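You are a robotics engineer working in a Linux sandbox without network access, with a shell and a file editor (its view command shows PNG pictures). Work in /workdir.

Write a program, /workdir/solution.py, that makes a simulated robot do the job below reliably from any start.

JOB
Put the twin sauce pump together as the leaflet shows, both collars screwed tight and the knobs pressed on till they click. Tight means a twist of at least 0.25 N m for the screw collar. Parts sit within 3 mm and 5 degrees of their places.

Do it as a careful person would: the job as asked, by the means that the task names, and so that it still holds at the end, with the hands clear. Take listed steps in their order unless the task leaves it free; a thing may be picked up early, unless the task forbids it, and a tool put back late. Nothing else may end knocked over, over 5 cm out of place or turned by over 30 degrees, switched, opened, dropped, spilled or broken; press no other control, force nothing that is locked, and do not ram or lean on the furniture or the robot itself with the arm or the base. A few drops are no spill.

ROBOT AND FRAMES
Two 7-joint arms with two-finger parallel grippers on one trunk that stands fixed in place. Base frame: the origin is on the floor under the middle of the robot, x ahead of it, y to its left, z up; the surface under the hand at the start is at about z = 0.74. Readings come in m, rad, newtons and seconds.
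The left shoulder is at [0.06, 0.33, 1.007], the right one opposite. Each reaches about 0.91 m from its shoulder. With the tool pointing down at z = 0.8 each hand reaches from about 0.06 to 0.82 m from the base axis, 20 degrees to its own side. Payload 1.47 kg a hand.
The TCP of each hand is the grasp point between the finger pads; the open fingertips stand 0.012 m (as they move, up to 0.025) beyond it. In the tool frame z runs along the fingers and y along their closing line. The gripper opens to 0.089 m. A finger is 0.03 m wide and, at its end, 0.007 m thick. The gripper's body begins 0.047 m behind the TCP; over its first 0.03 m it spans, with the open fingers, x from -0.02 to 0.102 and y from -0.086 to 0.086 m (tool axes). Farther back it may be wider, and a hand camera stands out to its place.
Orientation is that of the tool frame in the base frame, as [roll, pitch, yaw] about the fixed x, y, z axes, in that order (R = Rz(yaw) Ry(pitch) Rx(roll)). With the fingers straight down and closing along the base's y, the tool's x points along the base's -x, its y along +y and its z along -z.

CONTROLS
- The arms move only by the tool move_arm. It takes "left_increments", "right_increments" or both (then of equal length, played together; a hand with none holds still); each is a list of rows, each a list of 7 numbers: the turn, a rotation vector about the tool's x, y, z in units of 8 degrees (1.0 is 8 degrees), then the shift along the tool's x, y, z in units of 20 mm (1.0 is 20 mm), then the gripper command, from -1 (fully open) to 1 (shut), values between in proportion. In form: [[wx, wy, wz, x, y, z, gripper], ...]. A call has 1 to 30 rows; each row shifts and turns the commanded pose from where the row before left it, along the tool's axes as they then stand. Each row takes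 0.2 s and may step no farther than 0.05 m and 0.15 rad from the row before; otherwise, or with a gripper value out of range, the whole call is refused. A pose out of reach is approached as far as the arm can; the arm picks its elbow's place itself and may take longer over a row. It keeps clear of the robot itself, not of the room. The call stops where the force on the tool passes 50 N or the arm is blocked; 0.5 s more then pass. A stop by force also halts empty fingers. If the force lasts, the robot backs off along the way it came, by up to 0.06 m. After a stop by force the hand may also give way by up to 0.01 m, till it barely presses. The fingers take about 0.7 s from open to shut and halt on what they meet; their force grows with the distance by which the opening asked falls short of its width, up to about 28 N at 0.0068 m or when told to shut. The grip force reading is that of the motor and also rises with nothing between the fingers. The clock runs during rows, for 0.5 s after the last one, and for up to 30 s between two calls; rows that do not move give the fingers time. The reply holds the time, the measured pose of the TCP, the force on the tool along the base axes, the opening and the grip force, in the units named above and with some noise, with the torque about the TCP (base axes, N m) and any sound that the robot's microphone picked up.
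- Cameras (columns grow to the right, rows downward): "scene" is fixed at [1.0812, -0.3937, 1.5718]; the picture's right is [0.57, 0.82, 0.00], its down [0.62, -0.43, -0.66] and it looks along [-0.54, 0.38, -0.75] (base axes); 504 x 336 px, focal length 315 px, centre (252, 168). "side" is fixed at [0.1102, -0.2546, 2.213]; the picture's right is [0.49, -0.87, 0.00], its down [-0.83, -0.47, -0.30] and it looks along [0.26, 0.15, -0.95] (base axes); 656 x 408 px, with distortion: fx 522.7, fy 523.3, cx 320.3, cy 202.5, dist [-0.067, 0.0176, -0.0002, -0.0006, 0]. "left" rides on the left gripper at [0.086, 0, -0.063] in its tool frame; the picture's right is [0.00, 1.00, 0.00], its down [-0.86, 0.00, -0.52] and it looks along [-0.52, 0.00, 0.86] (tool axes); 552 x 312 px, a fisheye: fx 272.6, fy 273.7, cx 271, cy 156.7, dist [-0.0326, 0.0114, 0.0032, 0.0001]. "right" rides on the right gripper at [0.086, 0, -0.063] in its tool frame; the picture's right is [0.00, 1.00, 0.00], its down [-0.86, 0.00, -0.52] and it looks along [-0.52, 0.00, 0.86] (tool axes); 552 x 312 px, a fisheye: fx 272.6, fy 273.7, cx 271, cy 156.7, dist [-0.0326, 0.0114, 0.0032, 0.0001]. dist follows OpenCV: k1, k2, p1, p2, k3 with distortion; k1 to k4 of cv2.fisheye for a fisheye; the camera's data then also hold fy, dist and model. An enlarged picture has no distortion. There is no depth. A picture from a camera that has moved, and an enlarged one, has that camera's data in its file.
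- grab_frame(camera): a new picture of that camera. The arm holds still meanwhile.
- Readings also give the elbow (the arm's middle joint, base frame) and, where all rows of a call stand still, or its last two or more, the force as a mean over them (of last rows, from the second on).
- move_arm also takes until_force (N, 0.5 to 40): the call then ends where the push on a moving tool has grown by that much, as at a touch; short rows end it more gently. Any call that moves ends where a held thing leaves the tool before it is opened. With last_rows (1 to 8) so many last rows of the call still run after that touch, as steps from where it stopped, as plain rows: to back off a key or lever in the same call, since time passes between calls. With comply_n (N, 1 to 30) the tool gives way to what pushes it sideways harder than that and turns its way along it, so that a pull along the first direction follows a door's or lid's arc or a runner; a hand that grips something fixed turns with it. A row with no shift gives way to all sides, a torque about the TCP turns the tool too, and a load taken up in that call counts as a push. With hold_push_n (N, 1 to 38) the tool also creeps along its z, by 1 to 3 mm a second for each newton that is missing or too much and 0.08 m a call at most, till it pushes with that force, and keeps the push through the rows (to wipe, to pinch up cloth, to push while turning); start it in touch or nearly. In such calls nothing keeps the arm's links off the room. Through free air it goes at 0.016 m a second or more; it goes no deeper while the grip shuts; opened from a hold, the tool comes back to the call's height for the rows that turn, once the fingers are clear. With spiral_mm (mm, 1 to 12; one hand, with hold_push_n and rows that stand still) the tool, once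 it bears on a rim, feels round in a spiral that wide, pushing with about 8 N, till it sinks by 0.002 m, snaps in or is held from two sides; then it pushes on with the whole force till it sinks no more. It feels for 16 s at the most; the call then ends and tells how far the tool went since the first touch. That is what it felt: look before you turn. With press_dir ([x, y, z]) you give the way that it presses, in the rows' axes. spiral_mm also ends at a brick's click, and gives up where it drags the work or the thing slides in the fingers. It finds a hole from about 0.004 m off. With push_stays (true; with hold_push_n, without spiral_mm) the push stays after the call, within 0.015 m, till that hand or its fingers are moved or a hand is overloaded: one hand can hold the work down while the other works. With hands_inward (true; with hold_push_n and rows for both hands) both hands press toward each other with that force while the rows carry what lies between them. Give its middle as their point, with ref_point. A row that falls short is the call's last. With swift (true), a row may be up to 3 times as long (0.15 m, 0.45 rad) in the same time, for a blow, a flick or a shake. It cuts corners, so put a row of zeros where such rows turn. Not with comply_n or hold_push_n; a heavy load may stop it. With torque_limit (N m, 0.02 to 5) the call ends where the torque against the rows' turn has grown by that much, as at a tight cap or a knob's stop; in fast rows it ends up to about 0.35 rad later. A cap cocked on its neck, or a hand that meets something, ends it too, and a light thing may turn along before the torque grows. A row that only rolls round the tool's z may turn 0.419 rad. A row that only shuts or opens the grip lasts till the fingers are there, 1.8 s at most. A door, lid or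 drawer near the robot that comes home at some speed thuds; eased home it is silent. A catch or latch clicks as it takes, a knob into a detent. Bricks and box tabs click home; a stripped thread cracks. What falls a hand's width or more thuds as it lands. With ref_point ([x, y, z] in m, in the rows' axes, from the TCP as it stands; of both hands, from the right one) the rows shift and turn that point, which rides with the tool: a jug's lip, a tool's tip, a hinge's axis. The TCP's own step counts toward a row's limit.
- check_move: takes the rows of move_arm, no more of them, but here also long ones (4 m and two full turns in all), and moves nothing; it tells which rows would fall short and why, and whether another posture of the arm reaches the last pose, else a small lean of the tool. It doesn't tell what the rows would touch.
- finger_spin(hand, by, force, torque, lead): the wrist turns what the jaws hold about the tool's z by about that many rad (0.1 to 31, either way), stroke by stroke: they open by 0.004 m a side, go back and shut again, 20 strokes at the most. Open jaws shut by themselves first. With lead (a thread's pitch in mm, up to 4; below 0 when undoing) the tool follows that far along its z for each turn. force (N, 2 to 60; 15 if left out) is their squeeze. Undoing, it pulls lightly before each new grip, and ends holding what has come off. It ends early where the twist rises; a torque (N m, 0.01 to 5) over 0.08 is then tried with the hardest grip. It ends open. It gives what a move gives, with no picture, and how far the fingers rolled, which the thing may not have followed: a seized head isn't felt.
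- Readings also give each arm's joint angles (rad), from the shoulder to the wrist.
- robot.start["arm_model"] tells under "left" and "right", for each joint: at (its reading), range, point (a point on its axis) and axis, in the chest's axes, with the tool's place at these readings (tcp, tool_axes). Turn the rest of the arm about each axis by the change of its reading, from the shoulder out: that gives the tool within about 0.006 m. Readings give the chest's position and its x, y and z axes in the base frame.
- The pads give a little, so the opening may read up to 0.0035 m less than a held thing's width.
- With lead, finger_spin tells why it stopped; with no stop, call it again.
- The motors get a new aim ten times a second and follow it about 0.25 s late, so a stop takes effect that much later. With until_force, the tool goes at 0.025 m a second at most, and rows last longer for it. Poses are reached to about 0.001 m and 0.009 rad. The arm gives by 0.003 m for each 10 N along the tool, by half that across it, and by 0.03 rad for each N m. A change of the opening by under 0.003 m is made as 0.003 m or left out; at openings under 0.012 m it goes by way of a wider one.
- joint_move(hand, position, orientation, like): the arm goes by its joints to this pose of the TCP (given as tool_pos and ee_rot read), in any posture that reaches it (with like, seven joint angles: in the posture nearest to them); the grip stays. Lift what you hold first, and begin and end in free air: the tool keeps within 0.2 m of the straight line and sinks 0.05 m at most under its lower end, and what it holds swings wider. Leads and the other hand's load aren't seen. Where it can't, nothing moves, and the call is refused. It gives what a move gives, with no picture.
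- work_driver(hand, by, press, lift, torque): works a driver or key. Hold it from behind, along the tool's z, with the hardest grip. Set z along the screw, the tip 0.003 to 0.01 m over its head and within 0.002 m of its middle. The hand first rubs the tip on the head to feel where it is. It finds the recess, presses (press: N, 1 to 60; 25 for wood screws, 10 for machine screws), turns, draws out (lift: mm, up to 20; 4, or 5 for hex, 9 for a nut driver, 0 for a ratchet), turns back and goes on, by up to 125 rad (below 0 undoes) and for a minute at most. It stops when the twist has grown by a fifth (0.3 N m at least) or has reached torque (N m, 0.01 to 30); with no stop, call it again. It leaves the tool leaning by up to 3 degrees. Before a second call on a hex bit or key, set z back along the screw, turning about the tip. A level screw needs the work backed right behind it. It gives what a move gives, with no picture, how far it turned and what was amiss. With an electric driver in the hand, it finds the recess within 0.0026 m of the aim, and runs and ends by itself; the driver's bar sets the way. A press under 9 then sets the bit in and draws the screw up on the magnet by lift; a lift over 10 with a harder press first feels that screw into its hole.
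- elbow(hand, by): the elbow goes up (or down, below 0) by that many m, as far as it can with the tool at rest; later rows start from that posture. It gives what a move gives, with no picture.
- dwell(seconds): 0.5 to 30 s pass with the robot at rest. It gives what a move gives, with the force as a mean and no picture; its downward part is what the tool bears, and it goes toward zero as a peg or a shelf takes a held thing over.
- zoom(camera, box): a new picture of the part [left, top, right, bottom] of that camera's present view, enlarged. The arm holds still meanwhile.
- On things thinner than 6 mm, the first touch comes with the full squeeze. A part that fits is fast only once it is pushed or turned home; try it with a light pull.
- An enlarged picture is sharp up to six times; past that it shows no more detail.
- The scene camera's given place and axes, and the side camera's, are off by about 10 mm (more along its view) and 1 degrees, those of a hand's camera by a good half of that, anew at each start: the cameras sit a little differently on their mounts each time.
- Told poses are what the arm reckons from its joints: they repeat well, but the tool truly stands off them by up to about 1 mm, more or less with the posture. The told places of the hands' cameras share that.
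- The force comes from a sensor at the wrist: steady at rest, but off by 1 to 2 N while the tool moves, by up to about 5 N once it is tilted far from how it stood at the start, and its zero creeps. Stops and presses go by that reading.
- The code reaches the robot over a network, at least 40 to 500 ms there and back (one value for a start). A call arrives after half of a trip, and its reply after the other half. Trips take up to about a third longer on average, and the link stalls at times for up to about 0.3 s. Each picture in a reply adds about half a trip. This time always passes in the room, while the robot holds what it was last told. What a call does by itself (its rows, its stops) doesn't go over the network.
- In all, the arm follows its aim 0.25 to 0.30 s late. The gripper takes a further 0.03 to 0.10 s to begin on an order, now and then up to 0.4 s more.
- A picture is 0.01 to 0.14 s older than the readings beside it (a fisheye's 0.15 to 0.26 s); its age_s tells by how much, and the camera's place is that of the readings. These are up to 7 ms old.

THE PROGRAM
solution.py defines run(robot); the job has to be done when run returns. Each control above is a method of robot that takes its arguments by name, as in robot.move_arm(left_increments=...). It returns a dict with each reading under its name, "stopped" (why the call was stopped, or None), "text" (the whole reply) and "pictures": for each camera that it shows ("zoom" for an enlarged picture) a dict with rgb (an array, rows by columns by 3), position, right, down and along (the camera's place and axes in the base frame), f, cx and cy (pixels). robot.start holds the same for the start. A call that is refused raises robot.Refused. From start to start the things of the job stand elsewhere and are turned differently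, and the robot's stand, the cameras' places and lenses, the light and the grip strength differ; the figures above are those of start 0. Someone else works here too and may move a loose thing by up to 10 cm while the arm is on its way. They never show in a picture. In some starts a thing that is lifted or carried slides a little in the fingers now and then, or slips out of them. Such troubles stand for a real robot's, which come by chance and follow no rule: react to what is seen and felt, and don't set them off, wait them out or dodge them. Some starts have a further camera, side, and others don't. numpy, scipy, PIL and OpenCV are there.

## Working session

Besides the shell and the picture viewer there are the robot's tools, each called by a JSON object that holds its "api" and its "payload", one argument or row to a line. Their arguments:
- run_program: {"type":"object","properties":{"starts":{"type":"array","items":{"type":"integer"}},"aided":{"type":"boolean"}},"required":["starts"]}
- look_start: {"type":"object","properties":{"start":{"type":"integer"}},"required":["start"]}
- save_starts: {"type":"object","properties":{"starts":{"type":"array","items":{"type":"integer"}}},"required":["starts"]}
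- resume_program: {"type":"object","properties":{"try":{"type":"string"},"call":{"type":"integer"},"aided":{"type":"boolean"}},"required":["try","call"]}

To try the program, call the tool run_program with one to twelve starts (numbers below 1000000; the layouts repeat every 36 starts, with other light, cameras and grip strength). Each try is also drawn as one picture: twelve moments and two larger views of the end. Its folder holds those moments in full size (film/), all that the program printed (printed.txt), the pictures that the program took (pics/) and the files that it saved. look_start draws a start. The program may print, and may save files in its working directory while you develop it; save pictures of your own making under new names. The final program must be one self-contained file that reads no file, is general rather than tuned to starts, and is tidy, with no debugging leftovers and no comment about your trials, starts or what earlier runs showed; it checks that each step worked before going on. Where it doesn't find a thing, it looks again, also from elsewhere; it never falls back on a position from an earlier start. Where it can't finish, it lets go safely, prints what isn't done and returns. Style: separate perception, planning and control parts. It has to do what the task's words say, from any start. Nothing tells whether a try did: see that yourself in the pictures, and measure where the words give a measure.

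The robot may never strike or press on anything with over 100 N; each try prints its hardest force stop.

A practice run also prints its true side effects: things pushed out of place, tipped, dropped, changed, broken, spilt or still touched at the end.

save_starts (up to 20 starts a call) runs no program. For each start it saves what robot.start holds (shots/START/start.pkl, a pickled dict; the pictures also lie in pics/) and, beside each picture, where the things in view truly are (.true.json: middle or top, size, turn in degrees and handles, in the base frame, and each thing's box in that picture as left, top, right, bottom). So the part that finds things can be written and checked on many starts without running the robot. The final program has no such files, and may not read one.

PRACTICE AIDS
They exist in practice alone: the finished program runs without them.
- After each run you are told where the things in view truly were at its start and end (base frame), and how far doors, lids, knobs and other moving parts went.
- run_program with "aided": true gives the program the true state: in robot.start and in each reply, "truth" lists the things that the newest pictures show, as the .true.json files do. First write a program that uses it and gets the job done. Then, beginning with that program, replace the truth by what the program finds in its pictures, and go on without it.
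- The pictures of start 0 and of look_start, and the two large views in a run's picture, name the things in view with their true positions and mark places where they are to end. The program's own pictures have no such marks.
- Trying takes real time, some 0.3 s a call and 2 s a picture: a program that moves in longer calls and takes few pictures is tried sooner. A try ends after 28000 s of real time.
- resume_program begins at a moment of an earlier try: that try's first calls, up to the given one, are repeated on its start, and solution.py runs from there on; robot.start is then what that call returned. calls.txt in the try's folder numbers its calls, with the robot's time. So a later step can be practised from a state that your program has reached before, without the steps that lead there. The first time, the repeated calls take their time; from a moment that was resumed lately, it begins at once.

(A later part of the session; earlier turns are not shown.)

```bash
cd /workdir; cat src/d_picture.py src/e_fit.py src/f_find.py
```

```text
# ======================================================================================
# Perception: pictures
# ======================================================================================

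class Camera:
    """A hand camera: its lens, and how it truly sits on its mount."""

    def __init__(self, data):
        self.focal = np.array([data["f"], data["fy"]])
        self.centre = np.array([data["cx"], data["cy"]])
        self.distortion = np.array(data["dist"])
        self.size = np.array(data["rgb"].shape[1::-1])
        self.mount = np.eye(4)

    def pixels(self, local):
        """Where points, given in the camera's axes, fall in the fisheye frame."""
        off_axis = np.hypot(local[..., 0], local[..., 1])
        angle = np.arctan2(off_axis, local[..., 2])
        bent = angle * np.polyval([*self.distortion[::-1], 1], angle ** 2)
        return self.centre + self.focal * local[..., :2] * (bent / np.maximum(off_axis, 1e-9))[..., None]

    def zoom_box(self, hand, points):
        """The box whose enlargement, a square as wide as the box, shows the points."""
        local = unit(transform(np.linalg.inv(hand @ CAMERA_POSE @ self.mount), points))
        plane = local[:, :2] / np.maximum(local[:, 2:], 0.5)
        middle = np.clip((plane.min(0) + plane.max(0)) / 2, (-0.9, -0.5), (0.9, 0.5))
        half = max(np.abs(plane - middle).max(), 0.17) * np.array([1, 0.1])
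        corners = self.pixels(np.array([(*(middle - half), 1), (*(middle + half), 1)]))
        ends = np.clip([corners.min(0) - (0, 4), corners.max(0) + (0, 4)], 0, self.size)
        return np.round(ends).astype(int).ravel().tolist()


class Picture:
    """One picture, with the camera's pose and a mask of what the robot itself does not hide."""

    def __init__(self, data, camera, robot_spheres):
        self.camera, self.fisheye = camera, data.get("model") == "fisheye"
        self.rgb = cv2.GaussianBlur(data["rgb"].astype(np.float32), (0, 0), 0.7)
        self.focal, self.centre = data["f"], np.array([data["cx"], data["cy"]])
        axes = np.array([data["right"], data["down"], data["along"]]).T
        self.told = frame(data["position"], Rotation.from_matrix(axes).as_matrix())
        self.robot_spheres = robot_spheres
        self.mask_robot()

    @property
    def pose(self):
        return self.told @ self.camera.mount

    @property
    def eye(self):
        return self.pose[:3, 3]

    def project(self, points, pose=None):
        pose = self.pose if pose is None else pose
        local = (points - pose[:3, 3]) @ pose[:3, :3]
        if self.fisheye:
            return self.camera.pixels(local) - 0.5
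        return self.centre - 0.5 + self.focal * local[..., :2] / np.maximum(local[..., 2:], 1e-3)

    def table_colour(self):
        green = greenness(self.rgb) * self.free
        return np.median(self.rgb[green >= 0.6 * np.percentile(green[green >= 0], 90)], 0)

    def tints(self, rgb):
        """Log red to green, log blue to green and log brightness, against the table's."""
        red, green, blue = np.moveaxis(np.log((rgb + 10) / (self.table_colour + 10)), -1, 0)
        return np.stack([red - green, blue - green, green], -1)

    def colours(self, points):
        """The tints at those of the points that are in view."""
        pixels = self.project(points)
        return self.tints(sample(self.rgb, pixels))[sample(self.free, pixels) > 0.99]

    def edges(self, blur):
        if blur not in self.edge_fields:
            self.edge_fields[blur] = edge_field(self.rgb, blur) * self.free[..., None]
        return self.edge_fields[blur]

    def mask_robot(self):
        self.edge_fields = {}
        self.free = np.zeros(self.rgb.shape[:2], np.float32)
        self.free[3:-3, 3:-3] = 1
        for *centre, radius in self.robot_spheres:
            ray = centre - self.eye
            if ray @ self.pose[:3, 2] > 1.5 * radius:
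                outline = self.project(centre + (radius + 2 * MM) * ring_round(ray, 12))
                cv2.fillConvexPoly(self.free, np.round(outline).astype(np.int32), 0)


def sample(image, pixels):
    """The image's values at an array of pixel positions; zero outside it."""
    flat = np.asarray(pixels, np.float32).reshape(-1, pixels.shape[-2], 2)
    return cv2.remap(image, flat, None, cv2.INTER_LINEAR).reshape(pixels.shape[:-1] + image.shape[2:])


def edge_field(rgb, blur):
    """Two channels that hold each edge's doubled direction, of length near 1 at any clear edge."""
    smooth = np.log(cv2.GaussianBlur(rgb, (0, 0), blur) + 25)
    gx, gy = (cv2.Sobel(smooth, -1, *order, scale=blur / 8) for order in ((1, 0), (0, 1)))
    xx, yy, xy = ((a * b) @ np.ones(3, np.float32) for a, b in ((gx, gx), (gy, gy), (gx, gy)))
    return np.dstack([xx - yy, 2 * xy]) / (xx + yy + 0.07 ** 2)[..., None]


def greenness(rgb):
    return (rgb[..., 1] - np.maximum(rgb[..., 0], rgb[..., 2])) / (rgb[..., 1] + 10)


def find_table(pictures, height):
    """The least and greatest x and y of the green table top, as far as the pictures show it."""
    xs, ys = np.arange(0.1, 1.2, 4 * MM), np.arange(-0.9, 0.9, 4 * MM)
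    grid = np.stack(np.meshgrid(xs, ys, [height], indexing="ij"), -1)[:, :, 0]
    green = np.zeros(grid.shape[:2], bool)
    for picture in pictures:
        pixels = picture.project(grid)
        level = greenness(sample(picture.rgb, pixels)) * (sample(picture.free, pixels) > 0.99)
        green |= level > 0.6 * np.percentile(level[level > 0], 75)
    green = cv2.morphologyEx(green.astype(np.uint8), cv2.MORPH_OPEN, np.ones((3, 3))) > 0
    rows, columns = green.sum(1) > 60, green.sum(0) > 40
    return np.array([[xs[rows].min(), ys[columns].min()], [xs[rows].max(), ys[columns].max()]])


# ======================================================================================
# Perception: fitting a model's edges to pictures
# ======================================================================================

NO_PRISMS = np.zeros((0, 7))


def doubled(normals):
    return np.stack([normals[..., 0] ** 2 - normals[..., 1] ** 2, 2 * normals[..., 0] * normals[..., 1]], -1)


class Outline:
    """The edges that a thing at some pose would show in one picture."""

    def __init__(self, shape, pose, picture, blockers=NO_PRISMS):
        eye = transform(np.linalg.inv(pose), picture.eye[None])
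        points, directions = shape.seen_from(eye)
        places = transform(pose, points)
        pixels = picture.project(places)
        tangents = unit(picture.project(transform(pose, points + 1e-4 * directions)) - pixels)
        shown = sample(picture.free, pixels) > 0.99
        if len(blockers):
            sight = places + np.geomspace(2 * MM, 0.25, 40)[:, None, None] * unit(picture.eye - places)
            shown &= prism_distance(blockers, sight).min(0) > -0.3 * MM
        self.picture, self.points, self.pixels = picture, points[shown], pixels[shown]
        self.tangents, self.normals = tangents[shown], tangents[shown, ::-1] * (-1, 1)
        self.pixel_size = np.linalg.norm(points - eye, axis=1).mean() / picture.focal

    def __len__(self):
        return len(self.points)

    def match(self, reach):
        """Finds the picture's edge within reach of each sample: its offset in pixels and its clearness."""
        reach = max(reach / self.pixel_size, 1.5)
        offsets = np.arange(-np.ceil(reach) - 1, np.ceil(reach) + 1.1, 0.5)
        across = self.pixels[:, None] + offsets[:, None] * self.normals[:, None]
        profile = np.mean([sample(self.picture.rgb, across + along * self.tangents[:, None]) for along in (-2, -1, 0, 1, 2)], 0)
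        slope = np.linalg.norm(profile[:, 2:] - profile[:, :-2], axis=2)
        before, middle, after = slope[:, :-2], slope[:, 1:-1], slope[:, 2:]
        appeal = ((middle >= before) & (middle >= after)) * middle * np.exp(-(offsets[2:-2] / reach) ** 2)
        best = np.arange(len(self)), appeal.argmax(1)
        bend = np.minimum(before[best] - 2 * middle[best] + after[best], -1e-6)
        self.offsets = offsets[2:-2][best[1]] + np.clip(0.25 * (before[best] - after[best]) / bend, -0.25, 0.25)
        contrast = middle[best] * (appeal[best] > 0) / (profile.mean((1, 2)) + 60)
        self.weights = np.clip(contrast / 0.03 - 0.6, 0, 1)
        return self

    def hits(self, tolerance):
        """For each sample, from 0 to 1: whether a clear edge lies within the tolerance."""
        self.match(2 * tolerance)
        return self.weights * (np.abs(self.offsets) < max(tolerance / self.pixel_size, 0.8))

    def misfit(self, pose, mount):
        """How far, in pixels, the samples would lie from their matched edges."""
        pixels = self.picture.project(transform(pose, self.points), self.picture.told @ mount)
        return ((pixels - self.pixels) * self.normals).sum(1) - self.offsets


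def outlines(shape, pose, pictures, blockers=NO_PRISMS):
    return [outline for outline in (Outline(shape, pose, picture, blockers) for picture in pictures) if len(outline) > 5]


def nudge(change):
    """The pose for a shift and a rotation vector."""
    return frame(change[..., :3], rotation_matrix(change[..., 3:]))


def robust_step(misfit, weights, change, spread, tolerance):
    """Improves the change so that the misfits vanish, outliers aside; spread is its likely size."""
    residuals = misfit(change)
    jacobian = np.zeros((len(residuals), len(change)))
    for i in np.flatnonzero(spread):
        jacobian[:, i] = (misfit(change + 0.01 * spread * (np.arange(len(change)) == i)) - residuals) / 0.01
    scaled, step = change / np.where(spread > 0, spread, np.inf), np.zeros(len(change))
    for _ in range(8):
        weighted = jacobian.T * weights / (1 + ((residuals + jacobian @ step) / tolerance) ** 2) / 1.5 ** 2
        step = -np.linalg.solve(weighted @ jacobian + np.eye(len(change)), weighted @ residuals + scaled)
    return change + step * spread


def search(shape, pose, pictures, ranges, step, about=None, blockers=NO_PRISMS):
    """The best pose on a grid: ranges are three shifts and three turns, either way, in the frame about."""
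    about = pose if about is None else about
    local = np.linalg.inv(about) @ pose
    size = np.linalg.norm(transform(local, shape.edges[:, :3]), axis=1).mean()
    steps = step / np.array([1, 1, 1, size, size, size])
    axes = [np.arange(-round(extent / pitch), round(extent / pitch) + 1) * pitch for extent, pitch in zip(ranges, steps)]
    poses = about @ nudge(np.array(list(itertools.product(*axes)))) @ local
    scores = np.zeros(len(poses))
    for outline in outlines(shape, pose, pictures, blockers):
        picture = outline.picture
        strength = picture.edges(0.8 * 1.5 ** round(np.log(max(0.6 * step / outline.pixel_size, 1)) / np.log(1.5)))
        scores += (sample(strength, picture.project(transform(poses, outline.points))) * doubled(outline.normals)).sum((1, 2))
    return poses[scores.argmax()] if scores.any() else pose


def refine(shape, pose, pictures, spread, reach=1.5 * MM, about=None, blockers=NO_PRISMS):
    """Fits the pose closely; spread gives the likely shifts and turns in the frame about."""
    about = pose if about is None else about
    local, change = np.linalg.inv(about) @ pose, np.zeros(6)
    for part in (1, 0.7, 0.5, 0.35):
        seen = [outline.match(part * reach) for outline in outlines(shape, about @ nudge(change) @ local, pictures, blockers)]
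        if not seen:
            break
        change = robust_step(
            lambda c: np.concatenate([o.misfit(about @ nudge(c) @ local, o.picture.camera.mount) for o in seen]),
            np.concatenate([o.weights for o in seen]), change, np.array(spread, float),
            max(0.25 * part * reach / seen[0].pixel_size, 0.5))
    return about @ nudge(change) @ local


def support(shape, pose, pictures, blockers=NO_PRISMS, tolerance=0.5 * MM):
    """The share of the visible edge samples that the pictures bear out; less if hardly any are visible.

    Edges of the worst direction count extra, so that a thing does not pass for one shifted along its length.
    """
    seen, total = outlines(shape, pose, pictures, blockers), 0.0
    for outline in seen:
        hits = outline.hits(tolerance)
        across = (outline.normals @ ring_round(UP, 24)[:12, :2].T) ** 8
        total += len(outline) * np.sqrt(hits.mean() * ((hits @ across + hits.mean()) / (across.sum(0) + 1)).min())
    return total / max(sum(map(len, seen)), shape.usual_count * (1.25 if len(pictures) > 1 else 0.25))


def evidence(shape, pose, pictures, blockers):
    """Edge samples borne out less those that are not: of two poses with one outline, the one that explains more wins."""
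    return sum((outline.hits(0.7 * MM) - 0.55).sum() for outline in outlines(shape, pose, pictures, blockers))


def calibrate(camera, stand, close, wide):
    """Finds how the camera sits on its mount, together with the stand's pose, from pictures of the stand."""
    found = []
    for picture in close:
        pose = search(STAND.standing, stand, [picture], (27 * MM, 27 * MM, 27 * MM, 0, 0, 3 * DEG), 4.5 * MM)
        pose = search(STAND.standing, pose, [picture], (4 * MM, 4 * MM, 8 * MM, 0, 0, 2 * DEG), 2 * MM)
        found.append(refine(STAND.standing, pose, [picture], [5 * MM] * 3 + [1 * DEG] * 3, 3 * MM))
    seen = [outline.match(1.5 * MM) for pose, picture in zip(found, close) for outline in outlines(STAND.standing, pose, [picture])]
    spread = np.array([20 * MM, 20 * MM, 1 * MM, 0, 0, 3 * DEG] + [10 * MM] * 3 + [1 * DEG] * 3)
    change = np.zeros(12)
    for reach in np.array([5, 4, 3, 2, 1.5, 1, 0.7]) * MM:
        for tolerance in (8, 2, 0.25 * reach / seen[0].pixel_size):
            change = robust_step(lambda c: np.concatenate([o.misfit(stand @ nudge(c[:6]), nudge(c[6:])) for o in seen]),
                                 np.concatenate([o.weights for o in seen]), change, spread, tolerance)
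        camera.mount = nudge(change[6:])
        for picture in close + wide:
            picture.mask_robot()
        seen = [outline.match(reach) for outline in outlines(STAND.standing, stand @ nudge(change[:6]), close + wide)]
    return stand @ nudge(change[:6])


# ======================================================================================
# Perception: finding things on the table
# ======================================================================================

LIKE_FROM_AFAR = 0.55
RACK_PLACES = {BALL: [(0, 0, 21)], SPRING: [(50, 0, 5)], PLUNGER: [(100, 0, 5)], BARREL: [(157.2, 0, 5)]}


def has_colour(kind, tints):
    tolerance = 0.11 + 0.4 * np.hypot(*np.subtract(kind.colour[:2], GREY[:2]))
    right = np.linalg.norm(tints[..., :2] - kind.colour[:2], axis=-1) < tolerance
    return right & (tints[..., 2] > kind.colour[2]) & (tints[..., 2] < kind.colour[3])


def colour_share(kind, pose, pictures):
    """The share of the thing's skin that shows its colour."""
    tints = np.vstack([picture.colours(transform(pose, kind.skin[:, :3])) for picture in pictures])
    return has_colour(kind, tints).sum() / max(len(tints), 8)


def likeness(kind, pose, pictures, blockers=NO_PRISMS):
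    """From 0 to 1: how well edges and colour bear out that the thing is there."""
    return np.sqrt(support(kind.standing, pose, pictures, blockers, 0.8 * MM) * colour_share(kind, pose, pictures))


class TableMap:
    """Pictures laid flat over the table at any height; edges at that height coincide in all of them."""
    CELL = 3 * MM

    def __init__(self, pictures, bounds, height):
        self.pictures, self.bounds, self.height = pictures, bounds, height
        self.corner = bounds[0] - 0.03
        self.shape = tuple(((bounds[1] - bounds[0] + 0.06) / self.CELL).astype(int))
        cells = np.moveaxis(np.indices(self.shape), 0, -1)
        self.points = np.dstack([self.corner + cells * self.CELL, np.full(self.shape, height)])
        self.levels = {}

    def level(self, z):
        """The pictures' mean edge field at a height over the table; x runs down the rows, y along them."""
        if z not in self.levels:
            size, total, count = (2 * self.shape[1], 2 * self.shape[0]), 0, 0
            plane = np.array([[0, 0.5, -0.25], [0.5, 0, -0.25], [0, 0, 0]]) * self.CELL
            for picture in self.pictures:
                lens = np.c_[picture.focal * np.eye(3, 2), (*(picture.centre - 0.5), 1)]
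                warp = lens @ picture.pose[:3, :3].T @ (plane + np.outer((*self.corner, self.height + z) - picture.eye, UP))
                rgb, free = (cv2.warpPerspective(image, warp, size, flags=cv2.INTER_LINEAR | cv2.WARP_INVERSE_MAP)
                             for image in (picture.rgb, picture.free))
                free = cv2.erode(free, np.ones((5, 5)))[..., None]
                total, count = total + edge_field(rgb, 0.8) * free, count + free
            mean = cv2.GaussianBlur(total / (count + 0.5), (0, 0), 0.8)
            self.levels[z] = cv2.resize(mean, self.shape[::-1], interpolation=cv2.INTER_AREA)
        return self.levels[z]

    def scores(self, kind, yaw):
        """For each cell: how well the level edges of a thing standing there at this yaw are borne out."""
        edges = kind.edges[(np.abs(kind.edges[:, 5]) < 0.01) & (kind.edges[:, 2] > 1 * MM)]
        edges = edges[::len(edges) // 60 + 1]
        normals = np.cross(UP, edges[:, 3:6]) @ turn(UP, yaw).T
        offsets = (edges[:, :3] @ turn(UP, yaw).T + edges[:, 9:] * normals)[:, :2] / self.CELL
        total = np.zeros(self.shape + (2,), np.float32)
        for offset, z, direction in zip(np.round(offsets).astype(int), edges[:, 2], doubled(normals[:, 1::-1])):
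            target = tuple(slice(max(-o, 0), n - max(o, 0)) for o, n in zip(offset, self.shape))
            source = tuple(slice(max(o, 0), n - max(-o, 0)) for o, n in zip(offset, self.shape))
            total[target] += cv2.multiply(self.level(round(z / (2 * MM)) * 2 * MM)[source], (*direction, 0, 0))
        return total.sum(2) / len(edges)

    def candidates(self, kind, taken, count=30):
        """Likely poses for the kind, the best first, outside the prisms that are taken."""
        size = np.linalg.norm(kind.edges[:, :2], axis=1).mean()
        yaws = np.arange(0, 2 * np.pi / kind.symmetry, 1.3 * self.CELL / size) if kind.symmetry else [0.0]
        best, best_yaw = np.full(self.shape, -1.0), np.zeros(self.shape)
        for yaw in np.linspace(-0.3, 0.3, 25) if kind is LEAFLET else yaws:
            scores = self.scores(kind, yaw)
            best_yaw[scores > best], best = yaw, np.maximum(best, scores)
        off_table = ((self.points[..., :2] < self.bounds[0]) | (self.points[..., :2] > self.bounds[1])).any(2)
        best[off_table | (prism_distance(taken, self.points) < 0)] = -1
        peaks = np.argwhere((best == cv2.dilate(best, np.ones((5, 5)))) & (best > 0.02))
        peaks = peaks[np.argsort(-best[tuple(peaks.T)])][:count]
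        return [upright(self.points[tuple(peak)], best_yaw[tuple(peak)]) for peak in peaks]


def settle(kind, pose, pictures, blockers=NO_PRISMS, extent=3 * MM):
    """Fits a thing that stands upright at a known height near the pose."""
    swing = 1.5 * extent / np.linalg.norm(kind.edges[:, :2], axis=1).mean() if kind.symmetry else 0
    pose = search(kind.standing, pose, pictures, (extent, extent, 0, 0, 0, swing), extent / 4, blockers=blockers)
    return refine(kind.standing, pose, pictures, (extent, extent, 0, 0, 0, swing), 1.2 * MM, blockers=blockers)


def find(kind, table_map, known, count):
    """Up to count things of the kind that are not among the known ones."""
    pictures, blockers = table_map.pictures, prisms_of(known)
    racks = [thing for thing in known if thing.kind is RACK]
    poses = [rack.pose @ frame(np.multiply(place, MM)) for rack in racks for place in RACK_PLACES.get(kind, ())]
    poses += table_map.candidates(kind, blockers)
    rated = []
    for pose in [pose for pose in poses if colour_share(kind, pose, pictures) > 0.3][:count + (12 if kind is SPRING else 6)]:
        pose = settle(kind, pose, pictures, blockers)
        rating = likeness(kind, pose, pictures, blockers)
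        if rating > LIKE_FROM_AFAR:
            on_its_post = kind is BALL and pose[2, 3] > table_map.height + 3 * MM
            rated.append((rating + 0.25 * on_its_post, Thing(kind, pose)))
    found = []
    for _, thing in sorted(rated, key=lambda pair: -pair[0]):
        others = [other for other in known + found if other.kind is not RACK or kind is RACK]
        if prism_distance(prisms_of(others), thing.position[None] * (1, 1, 0))[0] > 5 * MM:
            found.append(thing)
    return found[:count]


def find_stand(picture, table):
    """The stand's rough pose, from one picture of a camera that is not calibrated yet; or None."""
    best, best_rating = None, 0.5
    poses = TableMap([picture], table, TABLE_HEIGHT).candidates(STAND, NO_PRISMS, 3)
    for pose in poses + [pose @ upright((0, 2 * 42.7 * MM, 0), np.pi) for pose in poses]:
        pose = search(STAND.standing, pose, [picture], (18 * MM, 18 * MM, 27 * MM, 0, 0, 3 * DEG), 4.5 * MM)
        pose = refine(STAND.standing, pose, [picture], [5 * MM] * 3 + [1 * DEG] * 3, 4 * MM)
        rating = likeness(STAND, pose, [picture])
        if rating > best_rating:
            best, best_rating = upright((*pose[:2, 3], TABLE_HEIGHT), yaw_of(pose)), rating
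    return best
```

```bash
cd /workdir; cat src/f_findany.py src/g_scene.py src/h_motion.py
```

```text
# ======================================================================================
# Perception: finding parts that fell, in whatever pose they lie
# ======================================================================================

LIKE_FALLEN = 0.6
SIGHT_LINES = sphere_round(150).astype(np.float32)
SQUARE_TURNS = Rotation.create_group("O").as_matrix()


@functools.cache
def sketches(kind, count=40):
    """For each line of sight: points and tangents of the outline, as many for each."""
    views = [np.hstack(kind.all_round.seen_from(kind.middle + 0.35 * sight)) for sight in SIGHT_LINES]
    return np.array([view[np.linspace(0, len(view) - 1, count).round().astype(int)] for view in views], np.float32)


class Relief:
    """The height of what is known to stand on the table."""
    CELL = 2 * MM

    def __init__(self, bounds, height, prisms):
        self.corner = bounds[0] - 0.05
        cells = np.moveaxis(np.indices(((bounds[1] - bounds[0] + 0.1) / self.CELL).astype(int)), 0, -1)
        ground = np.dstack([self.corner + cells * self.CELL, np.zeros(cells.shape[:2])])
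        self.heights = np.full(cells.shape[:2], height, np.float32)
        for prism in prisms[np.argsort(prisms[:, 6])]:
            self.heights[prism_distance([prism], ground) < -1 * MM] = prism[6]

    def at(self, points):
        cells = np.clip(((points[..., :2] - self.corner) / self.CELL + 0.5).astype(int), 0, np.array(self.heights.shape) - 1)
        return self.heights[cells[..., 0], cells[..., 1]]


class Clues:
    """One picture prepared for rating many poses at once."""
    DIRECTIONS = 12

    def __init__(self, picture, relief):
        self.picture = picture
        field = picture.edges(1.0)
        angles = np.linspace(0, 2 * np.pi, self.DIRECTIONS, endpoint=False)
        strength = np.linalg.norm(field, axis=2)
        self.gaps = np.array([cv2.distanceTransform(((strength < 0.2) | (field @ (np.cos(a), np.sin(a)) < 0.85 * strength)).astype(np.uint8),
                                                    cv2.DIST_L2, 3) for a in angles]) / picture.focal
        pixels = np.moveaxis(np.indices(picture.free.shape)[::-1, 1::3, 1::3], 0, -1)
        rays = np.dstack([(pixels - picture.centre + 0.5) / picture.focal, np.ones(pixels.shape[:2])]) @ picture.pose[:3, :3].T
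        backdrop = np.zeros(pixels.shape[:2], np.float32)
        for z in np.arange(relief.heights.min(), relief.heights.max(), 3 * MM):
            backdrop[relief.at(picture.eye + rays * (z - picture.eye[2]) / np.minimum(rays[..., 2:], -0.1)) >= z] = z
        self.backdrop = np.where(picture.free > 0, cv2.resize(backdrop, picture.free.shape[::-1], interpolation=cv2.INTER_NEAREST), np.inf)
        self.tints = {}

    def look(self, points):
        """The points in the camera's axes, their pixels, and whether nothing known hides them."""
        local = transform(np.linalg.inv(self.picture.pose).astype(np.float32), points)
        pixels = local[..., :2] * (self.picture.focal / np.maximum(local[..., 2:], 0.01)) + self.picture.centre.astype(np.float32)
        columns, rows = (np.clip(pixels[..., i].astype(np.int32), 0, size - 1) for i, size in enumerate(self.backdrop.shape[::-1]))
        return local, (rows, columns), points[..., 2] > self.backdrop[rows, columns] - 6 * MM

    def colour(self, kind, points):
        """Whether each point shows, and whether it shows the kind's colour."""
        if kind not in self.tints:
            match = has_colour(kind, self.picture.tints(self.picture.rgb)).astype(np.uint8)
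            self.tints[kind] = cv2.morphologyEx(match, cv2.MORPH_CLOSE, np.ones((7, 7))) > 0
        _, pixels, shown = self.look(points)
        return shown, shown & self.tints[kind][pixels]

    def outline(self, kind, poses, tolerance):
        """Whether each sample of the outline shows, and how near it lies to an edge of its direction."""
        rotations = poses[:, :3, :3]
        sight = np.einsum("nji,nj->ni", rotations, self.picture.eye - transform(poses, kind.middle[None])[:, 0]).astype(np.float32)
        sketch = sketches(kind)[(sight @ SIGHT_LINES.T).argmax(1)]
        local, pixels, shown = self.look(transform(poses, sketch[..., :3]))
        tangents = sketch[..., 3:] @ (rotations.transpose(0, 2, 1) @ self.picture.pose[:3, :3].astype(np.float32))
        across, down = (tangents[..., i] * local[..., 2] - local[..., i] * tangents[..., 2] for i in (0, 1))
        direction = (np.arctan2(across, -down) * (self.DIRECTIONS / np.pi) + self.DIRECTIONS + 0.5).astype(np.int32) % self.DIRECTIONS
        return shown, shown / (1 + (self.gaps[(direction, *pixels)] * local[..., 2] / np.float32(tolerance)) ** 2)


class Hunt:
    """Breeds poses of a part, from guesses all over the pictured area, until they fit the pictures."""

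    def __init__(self, pictures, bounds, height, known):
        self.pictures, self.bounds, self.height, self.known = pictures, bounds, height, known
        self.relief = Relief(bounds, height, prisms_of(known))
        self.clues = [Clues(picture, self.relief) for picture in pictures]
        self.random = np.random.default_rng(0)

    def ratings(self, kind, poses, tolerance):
        ratings = []
        for batch in np.array_split(poses.astype(np.float32), len(poses) // 2000 + 1):
            flesh = transform(batch, kind.flesh[:20].astype(np.float32))
            ratings.append(share([clues.outline(kind, batch, tolerance) for clues in self.clues]) * self.plausibility(kind, flesh))
        return np.concatenate(ratings)

    def plausibility(self, kind, flesh):
        """Near 1 where the points have the kind's colour and do not reach into anything known."""
        in_the_open = (flesh[..., 2] > self.relief.at(flesh) - 1.5 * MM).mean(1)
        return np.sqrt(share([clues.colour(kind, flesh) for clues in self.clues])) * in_the_open ** 2

    def guesses(self, kind, count):
        """Poses that rest on what is known, round places that show the kind's colour in all pictures."""
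        places = self.random.uniform((*self.bounds[0], 2 * MM), (*self.bounds[1], min(2 * np.ptp(kind.hull, axis=0))), (400000, 3))
        places[:, 2] += self.relief.at(places)
        shown, right = np.sum([clues.colour(kind, places.astype(np.float32)) for clues in self.clues], 0)
        places = places[(shown > 1) & (right > 0.6 * shown)]
        if not len(places):
            return np.zeros((0, 4, 4))
        odds = np.where(self.relief.at(places) < self.height + 1 * MM, 4.0, 1.0)
        places = self.random.choice(places, count, p=odds / odds.sum())
        sway = self.random.normal(size=(count, 3)) * self.random.choice([0.03, 0.1, 0.3], (count, 1))
        rotations = turn(UP, self.random.uniform(0, 2 * np.pi, count)) @ rotation_matrix(sway) @ self.random.choice(SQUARE_TURNS, count)
        poses = frame(places, rotations if kind is not BALL else np.eye(3)) @ frame(-self.random.choice(kind.flesh, count))
        rim = transform(poses, np.vstack([kind.flesh[:20], *(body.rim[::6] for body in kind.bodies)]))
        return raised(poses, (self.relief.at(rim) - rim[..., 2]).max(1))

    def best_poses(self, kind):
        poses, size = self.guesses(kind, 60000), np.linalg.norm(kind.flesh - kind.middle, axis=1).mean()
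        for step, kept in zip(np.geomspace(6 * MM, 0.8 * MM, 12), np.geomspace(500, 12, 12).astype(int)):
            poses = poses[np.argsort(-self.ratings(kind, poses, step))]
            niches = np.c_[transform(poses, kind.middle[None])[:, 0, :2] / (0.6 * size), 1.2 * poses[:, :3, 2]].round()
            parents = poses[np.sort(np.unique(niches, axis=0, return_index=True)[1])[:kept]]
            changes = step * self.random.normal(size=(30 + 1200 // kept, 6)) * self.random.uniform(0.1, 1.2, (30 + 1200 // kept, 1))
            changes[:, 3:] *= (kind is not BALL) / size
            variants = np.vstack([nudge(changes), frame(rotation=SQUARE_TURNS if kind is not BALL else np.eye(3)[None])])
            poses = (parents[:, None] @ frame(kind.middle) @ variants @ frame(-kind.middle)).reshape(-1, 4, 4)
        return parents

    def find(self, kind):
        """The part of this kind that the pictures bear out best, or None."""
        blockers = prisms_of(self.known)
        fits = np.array([fit_freely(kind, pose, self.pictures, blockers) for pose in self.best_poses(kind)]).reshape(-1, 4, 4)
        plausible = self.plausibility(kind, transform(fits, kind.flesh).astype(np.float32))
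        return sorted([(np.sqrt(support(kind.all_round, pose, self.pictures, blockers, 0.8 * MM)), pose, p, evidence(kind.all_round, pose, self.pictures, blockers))
                       for pose, p in zip(fits, plausible)], key=lambda r: -r[3] * (r[2] > 0.6))


def share(findings):
    """The share of good samples among those that show in several pictures; less if too few show."""
    shown, good = np.sum([(shown.mean(1), good.mean(1)) for shown, good in findings], 0)
    return good / np.maximum(shown + 0.3, 2)


def fit_freely(kind, pose, pictures, blockers):
    spread = [2 * MM] * 3 + [4 * DEG * (kind is not BALL)] * 3
    return refine(kind.all_round, pose, pictures, spread, 2 * MM, pose @ frame(kind.middle), blockers)


# ======================================================================================
# Perception: close looks, and what is known of the scene
# ======================================================================================

INVENTORY = {STAND: 1, LEAFLET: 1, RED_TUB: 1, BROWN_TUB: 1, RACK: 2, TRAY: 1,
             LID: 2, BARREL: 2, COLLAR: 2, KNOB: 2, BALL: 2, PLUNGER: 2, SPRING: 2}
CLEAR_SUPPORT, FAINT_SUPPORT = 0.48, 0.3


def locate_held(kind, expected, hand, picture):
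    """The pose of the part in the fingers; it may have slid or pivoted between the pads."""
    pads = hand @ frame((0, 0, fingertip(HANDLING[kind].width) - 6 * MM))
    slid = search(kind.standing, expected, [picture], (8 * MM, 0, 12 * MM, 0, 12 * DEG, 0), 1 * MM, about=pads)
    spread = (1.5 * MM, 0.5 * MM, 1.5 * MM, 0.4 * DEG, 2 * DEG, 0.4 * DEG)
    fits = [refine(kind.standing, pose, [picture], spread, about=pads) for pose in (expected, slid)]
    ratings = [support(kind.standing, pose, [picture]) for pose in fits]
    return fits[int(ratings[1] > ratings[0] + 0.08)]


def locate_seated(kind, seat, pictures, blockers):
    """The pose of a part that was let go at its seat, where it may have stuck higher up; or None."""
    spin = 2 * DEG * (kind.symmetry > 0)
    stuck = search(kind.standing, raised(seat, 4 * MM), pictures, (3 * MM, 3 * MM, 8 * MM, 0, 0, spin), 0.8 * MM, blockers=blockers)
    spread = (1 * MM, 1 * MM, 1 * MM, 1 * DEG, 1 * DEG, spin)
    fits = [refine(kind.standing, pose, pictures, spread, blockers=blockers) for pose in (seat, stuck)]
    ratings = [support(kind.standing, pose, pictures, blockers, 0.8 * MM) for pose in fits]
    return fits[int(ratings[1] > ratings[0] + 0.08)] if max(ratings) > FAINT_SUPPORT else None


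def lies_in_barrel(kind, barrel, picture):
    """Judged from overhead: the ball gleams where the dark inlet was, and the spring's top coil is bright."""
    pose = settle(BARREL, barrel.pose, [picture])

    def colours(radius, z):
        return sample(picture.rgb, picture.project(transform(pose, ring(radius, z)[:, :3])))

    if kind is BALL:
        return colours(1, 48)[:, 1].mean() > 0.85 * colours(5.5, 48)[:, 1].mean()
    coil = np.max([colours(radius, 87.2)[:, 0] for radius in np.arange(7.6, 10.7, 0.3)], 0)
    return np.median(coil) > 0.65 * colours(15.5, 108)[:, 0].mean()


def in_view(thing, picture, blockers):
    return len(Outline(thing.kind.standing, thing.pose, picture, blockers)) > 0.3 * len(thing.kind.edges)


class Scene:
    """The table and the things on it."""

    def __init__(self, pictures):
        self.table = find_table(pictures, TABLE_HEIGHT)
        self.height = TABLE_HEIGHT
        self.things = []

    def all(self, kind):
        return [thing for thing in self.things if thing.kind is kind]

    def loose(self, kind):
        return [thing for thing in self.all(kind) if not thing.assembled]

    def missing(self):
        return {kind: count - len(self.all(kind)) for kind, count in INVENTORY.items() if len(self.all(kind)) < count}

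    def prisms(self):
        """The table, the wall along its left edge and the things; until they are known, all the room they may take."""
        middle, half = self.table.mean(0), np.diff(self.table, axis=0)[0] / 2
        room = [(*middle, 0, *half, 0, self.height), (0, self.table[1, 1] + 1, 0, 2, 1, 0, 3)]
        if not self.all(LEAFLET):
            room += [(*middle, 0, *half, 0.02, self.height + 0.13), (self.table[1, 0], middle[1], 0, 0.22, 0.28, 0, self.height + 0.26)]
        return np.vstack([room, prisms_of(self.things)])

    def ceiling(self):
        """The height up to which loose things stand; any of them may have been moved since it was seen."""
        loose = [thing for thing in self.things if not thing.assembled and thing.kind is not LEAFLET]
        return self.height + max((prism[6] for thing in loose for prism in thing.kind.prisms), default=0)

    def blockers(self, thing):
        return prisms_of(other for other in self.things if other is not thing)

    def update(self, pictures):
        """Forgets the loose things that the pictures show to be gone, and looks for whatever is missing."""
        for thing in [thing for thing in self.things if not thing.assembled and thing.kind is not LEAFLET]:
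            blockers = self.blockers(thing)
            views = [picture for picture in pictures if in_view(thing, picture, blockers)]
            if len(views) > 1:
                thing.pose = settle(thing.kind, thing.pose, views, blockers)
                if likeness(thing.kind, thing.pose, views, blockers) < LIKE_FROM_AFAR - 0.08:
                    self.things.remove(thing)
        table_map = TableMap(pictures, self.table, self.height)
        for kind, count in self.missing().items():
            self.things += find(kind, table_map, self.things, count)

    def confirm(self, thing, picture, least_support):
        """Fits the thing anew in a close picture, and tells whether it is there."""
        blockers = self.blockers(thing)
        fits = [settle(thing.kind, thing.pose, [picture], blockers, extent * MM) for extent in ((3,) if thing.assembled else (2, 6))]
        if not thing.assembled:
            fits = [refine(thing.kind.standing, pose, [picture], (1 * MM, 1 * MM, 0.7 * MM, 0, 0, 0), 2 * MM, blockers=blockers) for pose in fits]
        ratings = [support(thing.kind.standing, pose, [picture], blockers, 0.8 * MM) for pose in fits]
        if max(ratings) > least_support:
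            thing.pose = fits[np.argmax(ratings)]
        return max(ratings) > least_support


# ======================================================================================
# Planning: postures, routes and viewpoints
# ======================================================================================

SWIVELS = np.array([0.0, 0.35, 0.7, 1.0, -0.35])
LINK_MARGIN = 15 * MM
TRAVEL_MARGIN = 20 * MM


class Space:
    """The room as one arm meets it: prisms for what stands there, spheres for the other arm, and the least height to travel at."""

    def __init__(self, kinematics, prisms, other_arm, floor):
        self.kinematics, self.prisms, self.other_arm, self.floor = kinematics, prisms, other_arm, floor

    def widened(self, margin):
        return Space(self.kinematics, self.prisms + (0, 0, 0, 0, 0, margin, 0), self.other_arm, self.floor)

    def clearance(self, centres, radii):
        low, high = centres.reshape(-1, 3).min(0), centres.reshape(-1, 3).max(0)
        reach = self.prisms[:, 3:6].sum(1, keepdims=True) + 0.12
        near = ((self.prisms[:, :2] + reach > low[:2]) & (self.prisms[:, :2] - reach < high[:2])).all(1)
        return (prism_distance(self.prisms[near & (self.prisms[:, 6] > low[2] - 0.12)], centres) - radii).min(-1)

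    def gap_to_other_arm(self, centres, radii):
        big, others = radii > 0.015, self.other_arm[self.other_arm[:, 3] > 0.01]
        apart = np.linalg.norm(centres[..., big, None, :] - others[:, :3], axis=-1)
        return (apart - others[:, 3] - radii[big, None]).min((-1, -2)) - 0.02

    def hand_clearance(self, poses, spheres):
        return self.clearance(transform(poses, spheres[:, :3]), spheres[:, 3])

    def hover_clearance(self, poses, spheres):
        centres, radii = transform(poses, spheres[:, :3]), spheres[:, 3]
        return np.minimum(self.clearance(centres, radii), (centres[..., 2] - radii).min(-1) - self.floor)

    def arm_clearance(self, joints):
        links = self.kinematics.link_spheres(joints)
        return np.minimum(self.clearance(*links), self.gap_to_other_arm(*links))

    def postures(self, paths):
        """For short paths of poses, one a row: the best joint angles along each, and their cost."""
        count, length = paths.shape[:2]
        joints, cost = np.zeros((count, length, 7)), np.full(count, np.inf)
        stretch = self.kinematics.stretch(paths).min(1)
        within = np.flatnonzero(stretch > 8 * MM)
        for swivel in SWIVELS:
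            within = within[cost[within] > 0.4 * abs(swivel)]
            if not len(within):
                break
            tried, reached = self.kinematics.inverse(paths[within].reshape(-1, 4, 4), swivel)
            tried = tried.reshape(-1, length, 7)
            gap, slack = self.arm_clearance(tried).min(1), self.kinematics.slack(tried).min(1)
            smooth = np.abs(np.diff(tried, axis=1)).max((1, 2), initial=0) < 1.5
            price = 0.4 * abs(swivel) + 2 * shortfall(gap, 0.07) ** 2 + shortfall(slack, 0.35)
            better = reached.reshape(-1, length).all(1) & smooth & (gap > LINK_MARGIN) & (price < cost[within])
            joints[within[better]], cost[within[better]] = tried[better], price[better]
        return joints, cost + shortfall(stretch, 0.035)

    def travel_clearance(self, joints, spheres):
        poses = self.kinematics.forward(joints)[2]
        to_other_arm = self.gap_to_other_arm(transform(poses, spheres[:, :3]), spheres[:, 3])
        return np.minimum.reduce([self.hover_clearance(poses, spheres), to_other_arm, self.arm_clearance(joints)])

    def is_free(self, first, last, spheres):
        """Whether the joints can go evenly from one posture to the other."""
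        joints = np.linspace(first, last, 8 + int(np.abs(last - first).max() / 0.06))
        places = self.kinematics.forward(joints)[2][:, :3, 3]
        detour = np.linalg.norm(places - np.linspace(places[0], places[-1], len(places)), axis=1).max()
        if detour > 0.16 or places[:, 2].min() < places[[0, -1], 2].min() - 0.04:
            return False
        gaps = self.travel_clearance(joints, spheres)
        return gaps.min() > min(TRAVEL_MARGIN, gaps[[0, -1]].min() - 2 * MM)

    def route(self, first, last, spheres):
        """Postures that lead from the first to the last through free air."""
        if self.is_free(first, last, spheres):
            return [last]
        nodes = np.vstack([first, last, self.waypoints(first, last, spheres)])
        lengths = np.linalg.norm((nodes[:, None] - nodes) * [1, 1, 1, 1, 0.5, 0.5, 0.2], axis=-1) + 0.3
        checked = set()
        for _ in range(400):
            distance, towards = dijkstra(lengths, indices=1, return_predecessors=True)
            if np.isinf(distance[0]):
                break
            chain = [0]
            while chain[-1] != 1:
                chain.append(towards[chain[-1]])
            for a, b in zip(chain, chain[1:]):
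                if (a, b) not in checked and not self.is_free(nodes[a], nodes[b], spheres):
                    lengths[a, b] = lengths[b, a] = 0
                    break
                checked.add((a, b))
            else:
                return list(nodes[chain[1:]])
        raise Trouble("no free route for the arm")

    def waypoints(self, first, last, spheres):
        """Free postures above both ends of a route, drawn in toward the shoulder by various amounts."""
        poses = []
        for end in self.kinematics.forward(np.array([first, last]))[2]:
            inward = unit((self.kinematics.shoulder + (0.2, -0.15 * self.kinematics.outward, 0) - end[:3, 3]) * (1, 1, 0))
            for rise, pull, spin in itertools.product((0.03, 0.08, 0.16, 0.26), (0, 0.06, 0.16), (0, -1.5, 1.5)):
                poses.append(frame(end[:3, 3] + rise * UP + pull * inward, turn(UP, spin) @ end[:3, :3]))
        joints, cost = self.postures(np.array(poses)[:, None])
        joints = joints[np.isfinite(cost), 0]
        return joints[self.travel_clearance(joints, spheres) > TRAVEL_MARGIN] if len(joints) else joints

    def viewpoint(self, target, yaw, lean, distance):
        """The posture nearest to the wished one from which the camera sees the target, past open fingers."""
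        changes = np.array(list(itertools.product(np.arange(-60, 61, 15), (-8, 0, 8, 16, 24), (0.8, 0.9, 1, 1.2))))
        rotations = pointing_down(yaw + changes[:, 0] * DEG, lean + changes[:, 1] * DEG)
        sight = CAMERA_POSE[:3, 3] + distance * changes[:, 2:] * (turn(LEFT, 10 * DEG - CAMERA_PITCH) @ UP)
        poses = frame(target - (rotations @ sight[..., None])[..., 0], rotations)
        joints, cost = self.postures(poses[:, None])
        cost += np.abs(changes - (0, 0, 1)) @ (1 / 40, 1 / 20, 4)
        cost[self.travel_clearance(joints[:, 0], gripper_spheres(FULL_OPENING)) < TRAVEL_MARGIN] = np.inf
        return joints[cost.argmin(), 0] if np.isfinite(cost.min()) else None

    def overhead(self, target, near):
        """A posture, like the near one, in which the camera stands straight over the target."""
        stances = np.array(list(itertools.product(np.arange(0, 360, 20) * DEG, (0, 0.2, 0.4, 0.6), (0.13, 0.16, 0.19))))
        rotations = pointing_down(stances[:, 0], stances[:, 1])
        poses = frame(target + stances[:, 2:] * UP - rotations @ CAMERA_POSE[:3, 3], rotations)
        joints, cost = self.postures(poses[:, None])
        cost += np.linalg.norm(joints[:, 0] - near, axis=1)
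        cost[self.travel_clearance(joints[:, 0], gripper_spheres(0.04)) < TRAVEL_MARGIN] = np.inf
        return joints[cost.argmin(), 0] if np.isfinite(cost.min()) else None


def shortfall(value, wanted):
    """0 where the value is at least the wanted one, rising to 1 as it falls to zero."""
    return np.clip(1 - value / wanted, 0, 1)
```

```bash
cd /workdir; cat src/i_grasp.py src/k_control.py src/l_cell.py
```

```text
# ======================================================================================
# Planning: grasps
# ======================================================================================

LEANS = np.array([0, 10, 20, 30, 40, -10, -20]) * DEG
HEADING_STEP = 10 * DEG
LONGEST_STROKE = 150 * DEG
FINGER_GAPS = np.array([9, 4.5]) * MM
ROOM_COSTS = ((1.2 * MM, np.inf), (3.5 * MM, 2.0), (7 * MM, 0.6))  # The cost of having less room beside the fingers.
LIFTS = np.array([0.05, 0.07, 0.09, 0.11, 0.135, 0.16, 0.2])


@dataclass
class Approach:
    """A straight way down to a pose of the hand, from a hover posture that lies lift above it."""
    hand: np.ndarray
    lift: float
    hover: np.ndarray
    opening: float
    stroke: float
    cost: float


@dataclass
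class Plan:
    side: str
    thing: Thing
    seat: Seat
    hold: np.ndarray  # The tool's pose in the part's frame.
    pick: Approach
    place: Approach
    cost: float


def hand_on_part(handling, site, lean):
    """The tool's pose in the part's frame. A leaning hand takes the part near the pads' low corner."""
    x, y, heading = site
    aside = np.clip(30 * MM * np.sin(lean), -7 * MM, 7 * MM)
    height = handling.lowest + (15 * MM - abs(aside)) * abs(np.sin(lean))
    rotation = pointing_down(heading, lean)
    return frame((x, y, height) - rotation @ (-aside, 0, fingertip(handling.width)), rotation)


def grips(kind):
    """The tool's possible poses in the part's frame, and what each costs."""
    handling = HANDLING[kind]
    options = list(itertools.product(handling.sites, LEANS))
    costs = [(lean / 0.6) ** 2 * (1 if lean > 0 else 5) + 0.3 * (site[0] != 0) + 0.4 * (kind is LID) * abs(np.cos(site[2]))
             for site, lean in options]
    return np.array([hand_on_part(handling, site, lean) for site, lean in options]), np.array(costs)


def finger_room(space, hands, width):
    """The cost of the room that the fingers have at each pose, and their best opening for going in or coming out."""
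    costs = np.zeros((len(FINGER_GAPS), len(hands)))
    for cost, gap in zip(costs, FINGER_GAPS):
        spheres = gripper_spheres(width + 2 * gap)
        for margin, price in ROOM_COSTS:
            cost[(cost == 0) & (space.widened(margin).hand_clearance(hands, spheres) < 0)] = price
    costs[1] += 0.05
    return costs.min(0), width + 2 * FINGER_GAPS[costs.argmin(0)]


def free_strokes(usable):
    """For each heading in each row: how far the hand can turn on clockwise through usable headings."""
    ahead = np.array([np.roll(usable, -k, axis=1) for k in range(round(LONGEST_STROKE / HEADING_STEP) + 1)])
    return (np.cumprod(ahead, axis=0).sum(0) - 1) * HEADING_STEP


def approaches(space, kind, pose, holds, placing):
    """For each hold, the best approach to the part at the pose, over the turns that leave it the same; or None."""
    handling = HANDLING[kind]
    turns = np.arange(0, 2 * np.pi - 0.01, 2 * np.pi / kind.symmetry if kind.symmetry else HEADING_STEP)
    hands = (pose @ upright(yaw=-turns) @ holds[:, None]).reshape(-1, 4, 4)
    hold_of = np.repeat(np.arange(len(holds)), len(turns))
    cost, (opening, lift, stroke) = np.full(len(hands), np.inf), np.zeros((3, len(hands)))
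    usable = np.flatnonzero(space.kinematics.stretch(hands) > 0)
    if len(usable):
        cost[usable], opening[usable] = finger_room(space, hands[usable], handling.width)
    least_lift = handling.entry - handling.release + 40 * MM if placing else 0
    for i in np.unique(hold_of[np.isfinite(cost)]):
        usable = np.flatnonzero(np.isfinite(cost) & (hold_of == i))
        spheres = laden_spheres(kind, holds[i], opening[usable].max())
        clear = (space.hover_clearance(raised(hands[usable][:, None], LIFTS), spheres) > 22 * MM) & (LIFTS >= least_lift)
        lift[usable] = LIFTS[clear.argmax(1)]
        cost[usable[~clear.any(1)]] = np.inf
    usable, hovers = np.flatnonzero(np.isfinite(cost)), np.zeros((len(hands), 7))
    if len(usable):
        joints, posture_cost = space.postures(np.stack([raised(hands[usable], lift[usable]), hands[usable]], 1))
        hovers[usable], cost[usable] = joints[:, 0], cost[usable] + posture_cost
    if placing and kind is COLLAR:
        stroke = free_strokes(cost.reshape(len(holds), -1) < 2.5).ravel()
        cost += np.where(stroke > 25 * DEG, 3 * shortfall(stroke, LONGEST_STROKE), np.inf)
    best = cost.reshape(len(holds), -1).argmin(1) + len(turns) * np.arange(len(holds))
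    return [Approach(hands[i], lift[i], hovers[i], opening[i], stroke[i], cost[i]) if np.isfinite(cost[i]) else None for i in best]


def laden_spheres(kind, hold, opening):
    return np.vstack([gripper_spheres(opening), place_spheres(underside(kind), np.linalg.inv(hold))])


def plans(spaces, things, seats):
    """For each pair of a thing and a seat, the cheapest way to bring it there with one of the arms."""
    kind, best = things[0].kind, {}
    holds, hold_costs = grips(kind)
    for side, space in spaces.items():
        picks = {thing: approaches(space, kind, thing.pose, holds, False) for thing in things}
        if not any(map(any, picks.values())):
            continue
        places = {seat: approaches(space, kind, raised(seat.pose, HANDLING[kind].release), holds, True) for seat in seats}
        for thing, seat in itertools.product(things, seats):
            for hold, hold_cost, pick, place in zip(holds, hold_costs, picks[thing], places[seat]):
                if pick and place:
                    plan = Plan(side, thing, seat, hold, pick, place, hold_cost + pick.cost + place.cost)
                    best[thing, seat] = min(plan, best.get((thing, seat), plan), key=lambda p: p.cost)
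    return list(best.values())


def next_plan(options):
    """The plan that is cheapest together with the best one that it leaves for the other seat."""
    def total(plan):
        rest = [other.cost for other in options if other.thing is not plan.thing and other.seat is not plan.seat]
        return 1.01 * plan.cost + min(rest, default=100)
    return min(options, key=total)


# ======================================================================================
# Control
# ======================================================================================

class Link:
    """The connection to the robot; it keeps the newest readings."""

    def __init__(self, robot):
        self.robot, self.readings = robot, dict(robot.start)

    def call(self, control, **arguments):
        try:
            reply = getattr(self.robot, control)(**arguments)
        except self.robot.Refused as refusal:
            raise Trouble(f"{control} was refused: {refusal}") from refusal
        self.readings.update(reply)
        return reply


class Arm:
    """One arm with its gripper and camera. Rows are relative, so the commanded pose is tracked here."""

    def __init__(self, link, side):
        self.link, self.side = link, side
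        self.kinematics = Kinematics(link.readings, side)
        self.camera = Camera(link.readings["pictures"][side])
        self.aim = self.pose
        self.asked_opening = self.opening

    def reading(self, name):
        return np.array(self.link.readings[f"{self.side}_{name}"], float)

    @property
    def pose(self):
        return frame(self.reading("tool_pos"), Rotation.from_euler("xyz", self.reading("ee_rot")).as_matrix())

    @property
    def joints(self):
        return self.reading("joint angles")

    @property
    def opening(self):
        return float(self.reading("opening"))

    def spheres(self):
        return np.vstack([np.column_stack(self.kinematics.link_spheres(self.joints)),
                          place_spheres(gripper_spheres(self.opening), self.pose)])

    def rows(self, poses):
        """Rows that lead through the poses, and where they end. The robot takes shifts in whole tenths of a millimetre."""
        rows, aim, grip = [], self.aim, np.clip(1 - 2 * self.asked_opening / FULL_OPENING, -1, 1)
        for pose in poses:
            step = np.linalg.inv(aim) @ pose
            rotation, shift = np.round(rotation_vector(step[:3, :3]), 4), np.round(step[:3, 3], 4)
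            rows.append(np.r_[rotation / (8 * DEG), shift / 0.02, grip].tolist())
            aim = aim @ frame(shift, rotation_matrix(rotation))
        return rows, aim

    def follow(self, poses, **options):
        """Moves through the poses, one a row, and returns the last reply; a stop ends the move."""
        for first in range(0, len(poses), 30):
            rows, aim = self.rows(poses[first:first + 30])
            reply = self.link.call("move_arm", **{f"{self.side}_increments": rows}, **options)
            self.aim = self.pose if reply["stopped"] else aim
            if reply["stopped"]:
                break
        return reply

    def move(self, target, step=0.02, **options):
        """Moves in a straight line, by at most step a row."""
        shift = target[:3, 3] - self.aim[:3, 3]
        rotation = rotation_vector(self.aim[:3, :3].T @ target[:3, :3])
        count = int(max(np.linalg.norm(shift) / step, np.linalg.norm(rotation) / 0.1)) + 1
        parts = np.arange(1, count + 1)[:, None] / count
        return self.follow(frame(self.aim[:3, 3] + parts * shift, self.aim[:3, :3] @ rotation_matrix(parts * rotation)), **options)

    def set_opening(self, opening):
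        self.asked_opening = opening
        return self.follow([self.aim])

    def swing(self, joints):
        """Goes by the joints to a posture."""
        pose = self.kinematics.forward(joints)[2]
        angles = Rotation.from_matrix(pose[:3, :3]).as_euler("xyz")
        reply = self.link.call("joint_move", hand=self.side, position=pose[:3, 3].tolist(),
                               orientation=angles.tolist(), like=joints.tolist())
        self.aim = self.pose if reply["stopped"] else pose
        return reply

    def photograph(self, points, hidden_by):
        reply = self.link.call("zoom", camera=self.side, box=self.camera.zoom_box(self.pose, points))
        return Picture(reply["pictures"]["zoom"], self.camera, hidden_by)

    def rest(self, seconds=0.5):
        return self.link.call("dwell", seconds=seconds)


class Cell:
    """Both arms in their room: free moves and pictures."""

    def __init__(self, robot):
        self.link = Link(robot)
        self.arms = {side: Arm(self.link, side) for side in ("left", "right")}
        self.scene = Scene([Picture(robot.start["pictures"][side], arm.camera, self.spheres()) for side, arm in self.arms.items()])
        self.parked = {}
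        self.active = None

    def spheres(self):
        return np.vstack([arm.spheres() for arm in self.arms.values()])

    def space(self, arm):
        other = self.arms["right" if arm.side == "left" else "left"]
        return Space(arm.kinematics, self.scene.prisms(), self.parked.get(other.side, other.spheres()), self.scene.ceiling())

    def travel(self, arm, joints, spheres=None, settle=True):
        """Takes the arm through free air to a posture, once the other arm is out of its way."""
        if self.active not in (arm, None):
            self.park(self.active)
        self.active = arm
        spheres = gripper_spheres(arm.opening) if spheres is None else spheres
        for posture in self.space(arm).route(arm.joints, joints, spheres):
            expect_free(arm.swing(posture))
        if settle:
            arm.rest()

    def park(self, arm):
        outward = arm.kinematics.outward
        poses = frame((0.30, 0.27 if outward > 0 else -0.36, 1.18), pointing_down(outward * np.array([90, 120, 150]) * DEG, 0))
        joints, cost = self.space(arm).postures(poses[:, None])
        self.travel(arm, joints[cost.argmin(), 0], settle=False)
        self.parked[arm.side], self.active = arm.spheres(), None

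    def close_up(self, arm, points, margin=12 * MM):
        return arm.photograph(np.vstack([points + margin * axis for axis in (AHEAD, -AHEAD, LEFT, -LEFT)]), self.spheres())

    def views(self, arm, target, radius, stances):
        """Pictures of the target from each yaw, lean and distance that the arm can come near to."""
        pictures = []
        for yaw, lean, distance in stances:
            joints = self.space(arm).viewpoint(target, arm.kinematics.outward * yaw * DEG, lean * DEG, distance)
            if joints is not None:
                self.travel(arm, joints)
                pictures.append(arm.photograph(target + radius * ring_round(target - (arm.pose @ CAMERA_POSE)[:3, 3], 12), self.spheres()))
        return pictures


def expect_free(reply):
    if reply["stopped"]:
        raise Trouble(f"a free move was stopped: {reply['stopped']}")
```

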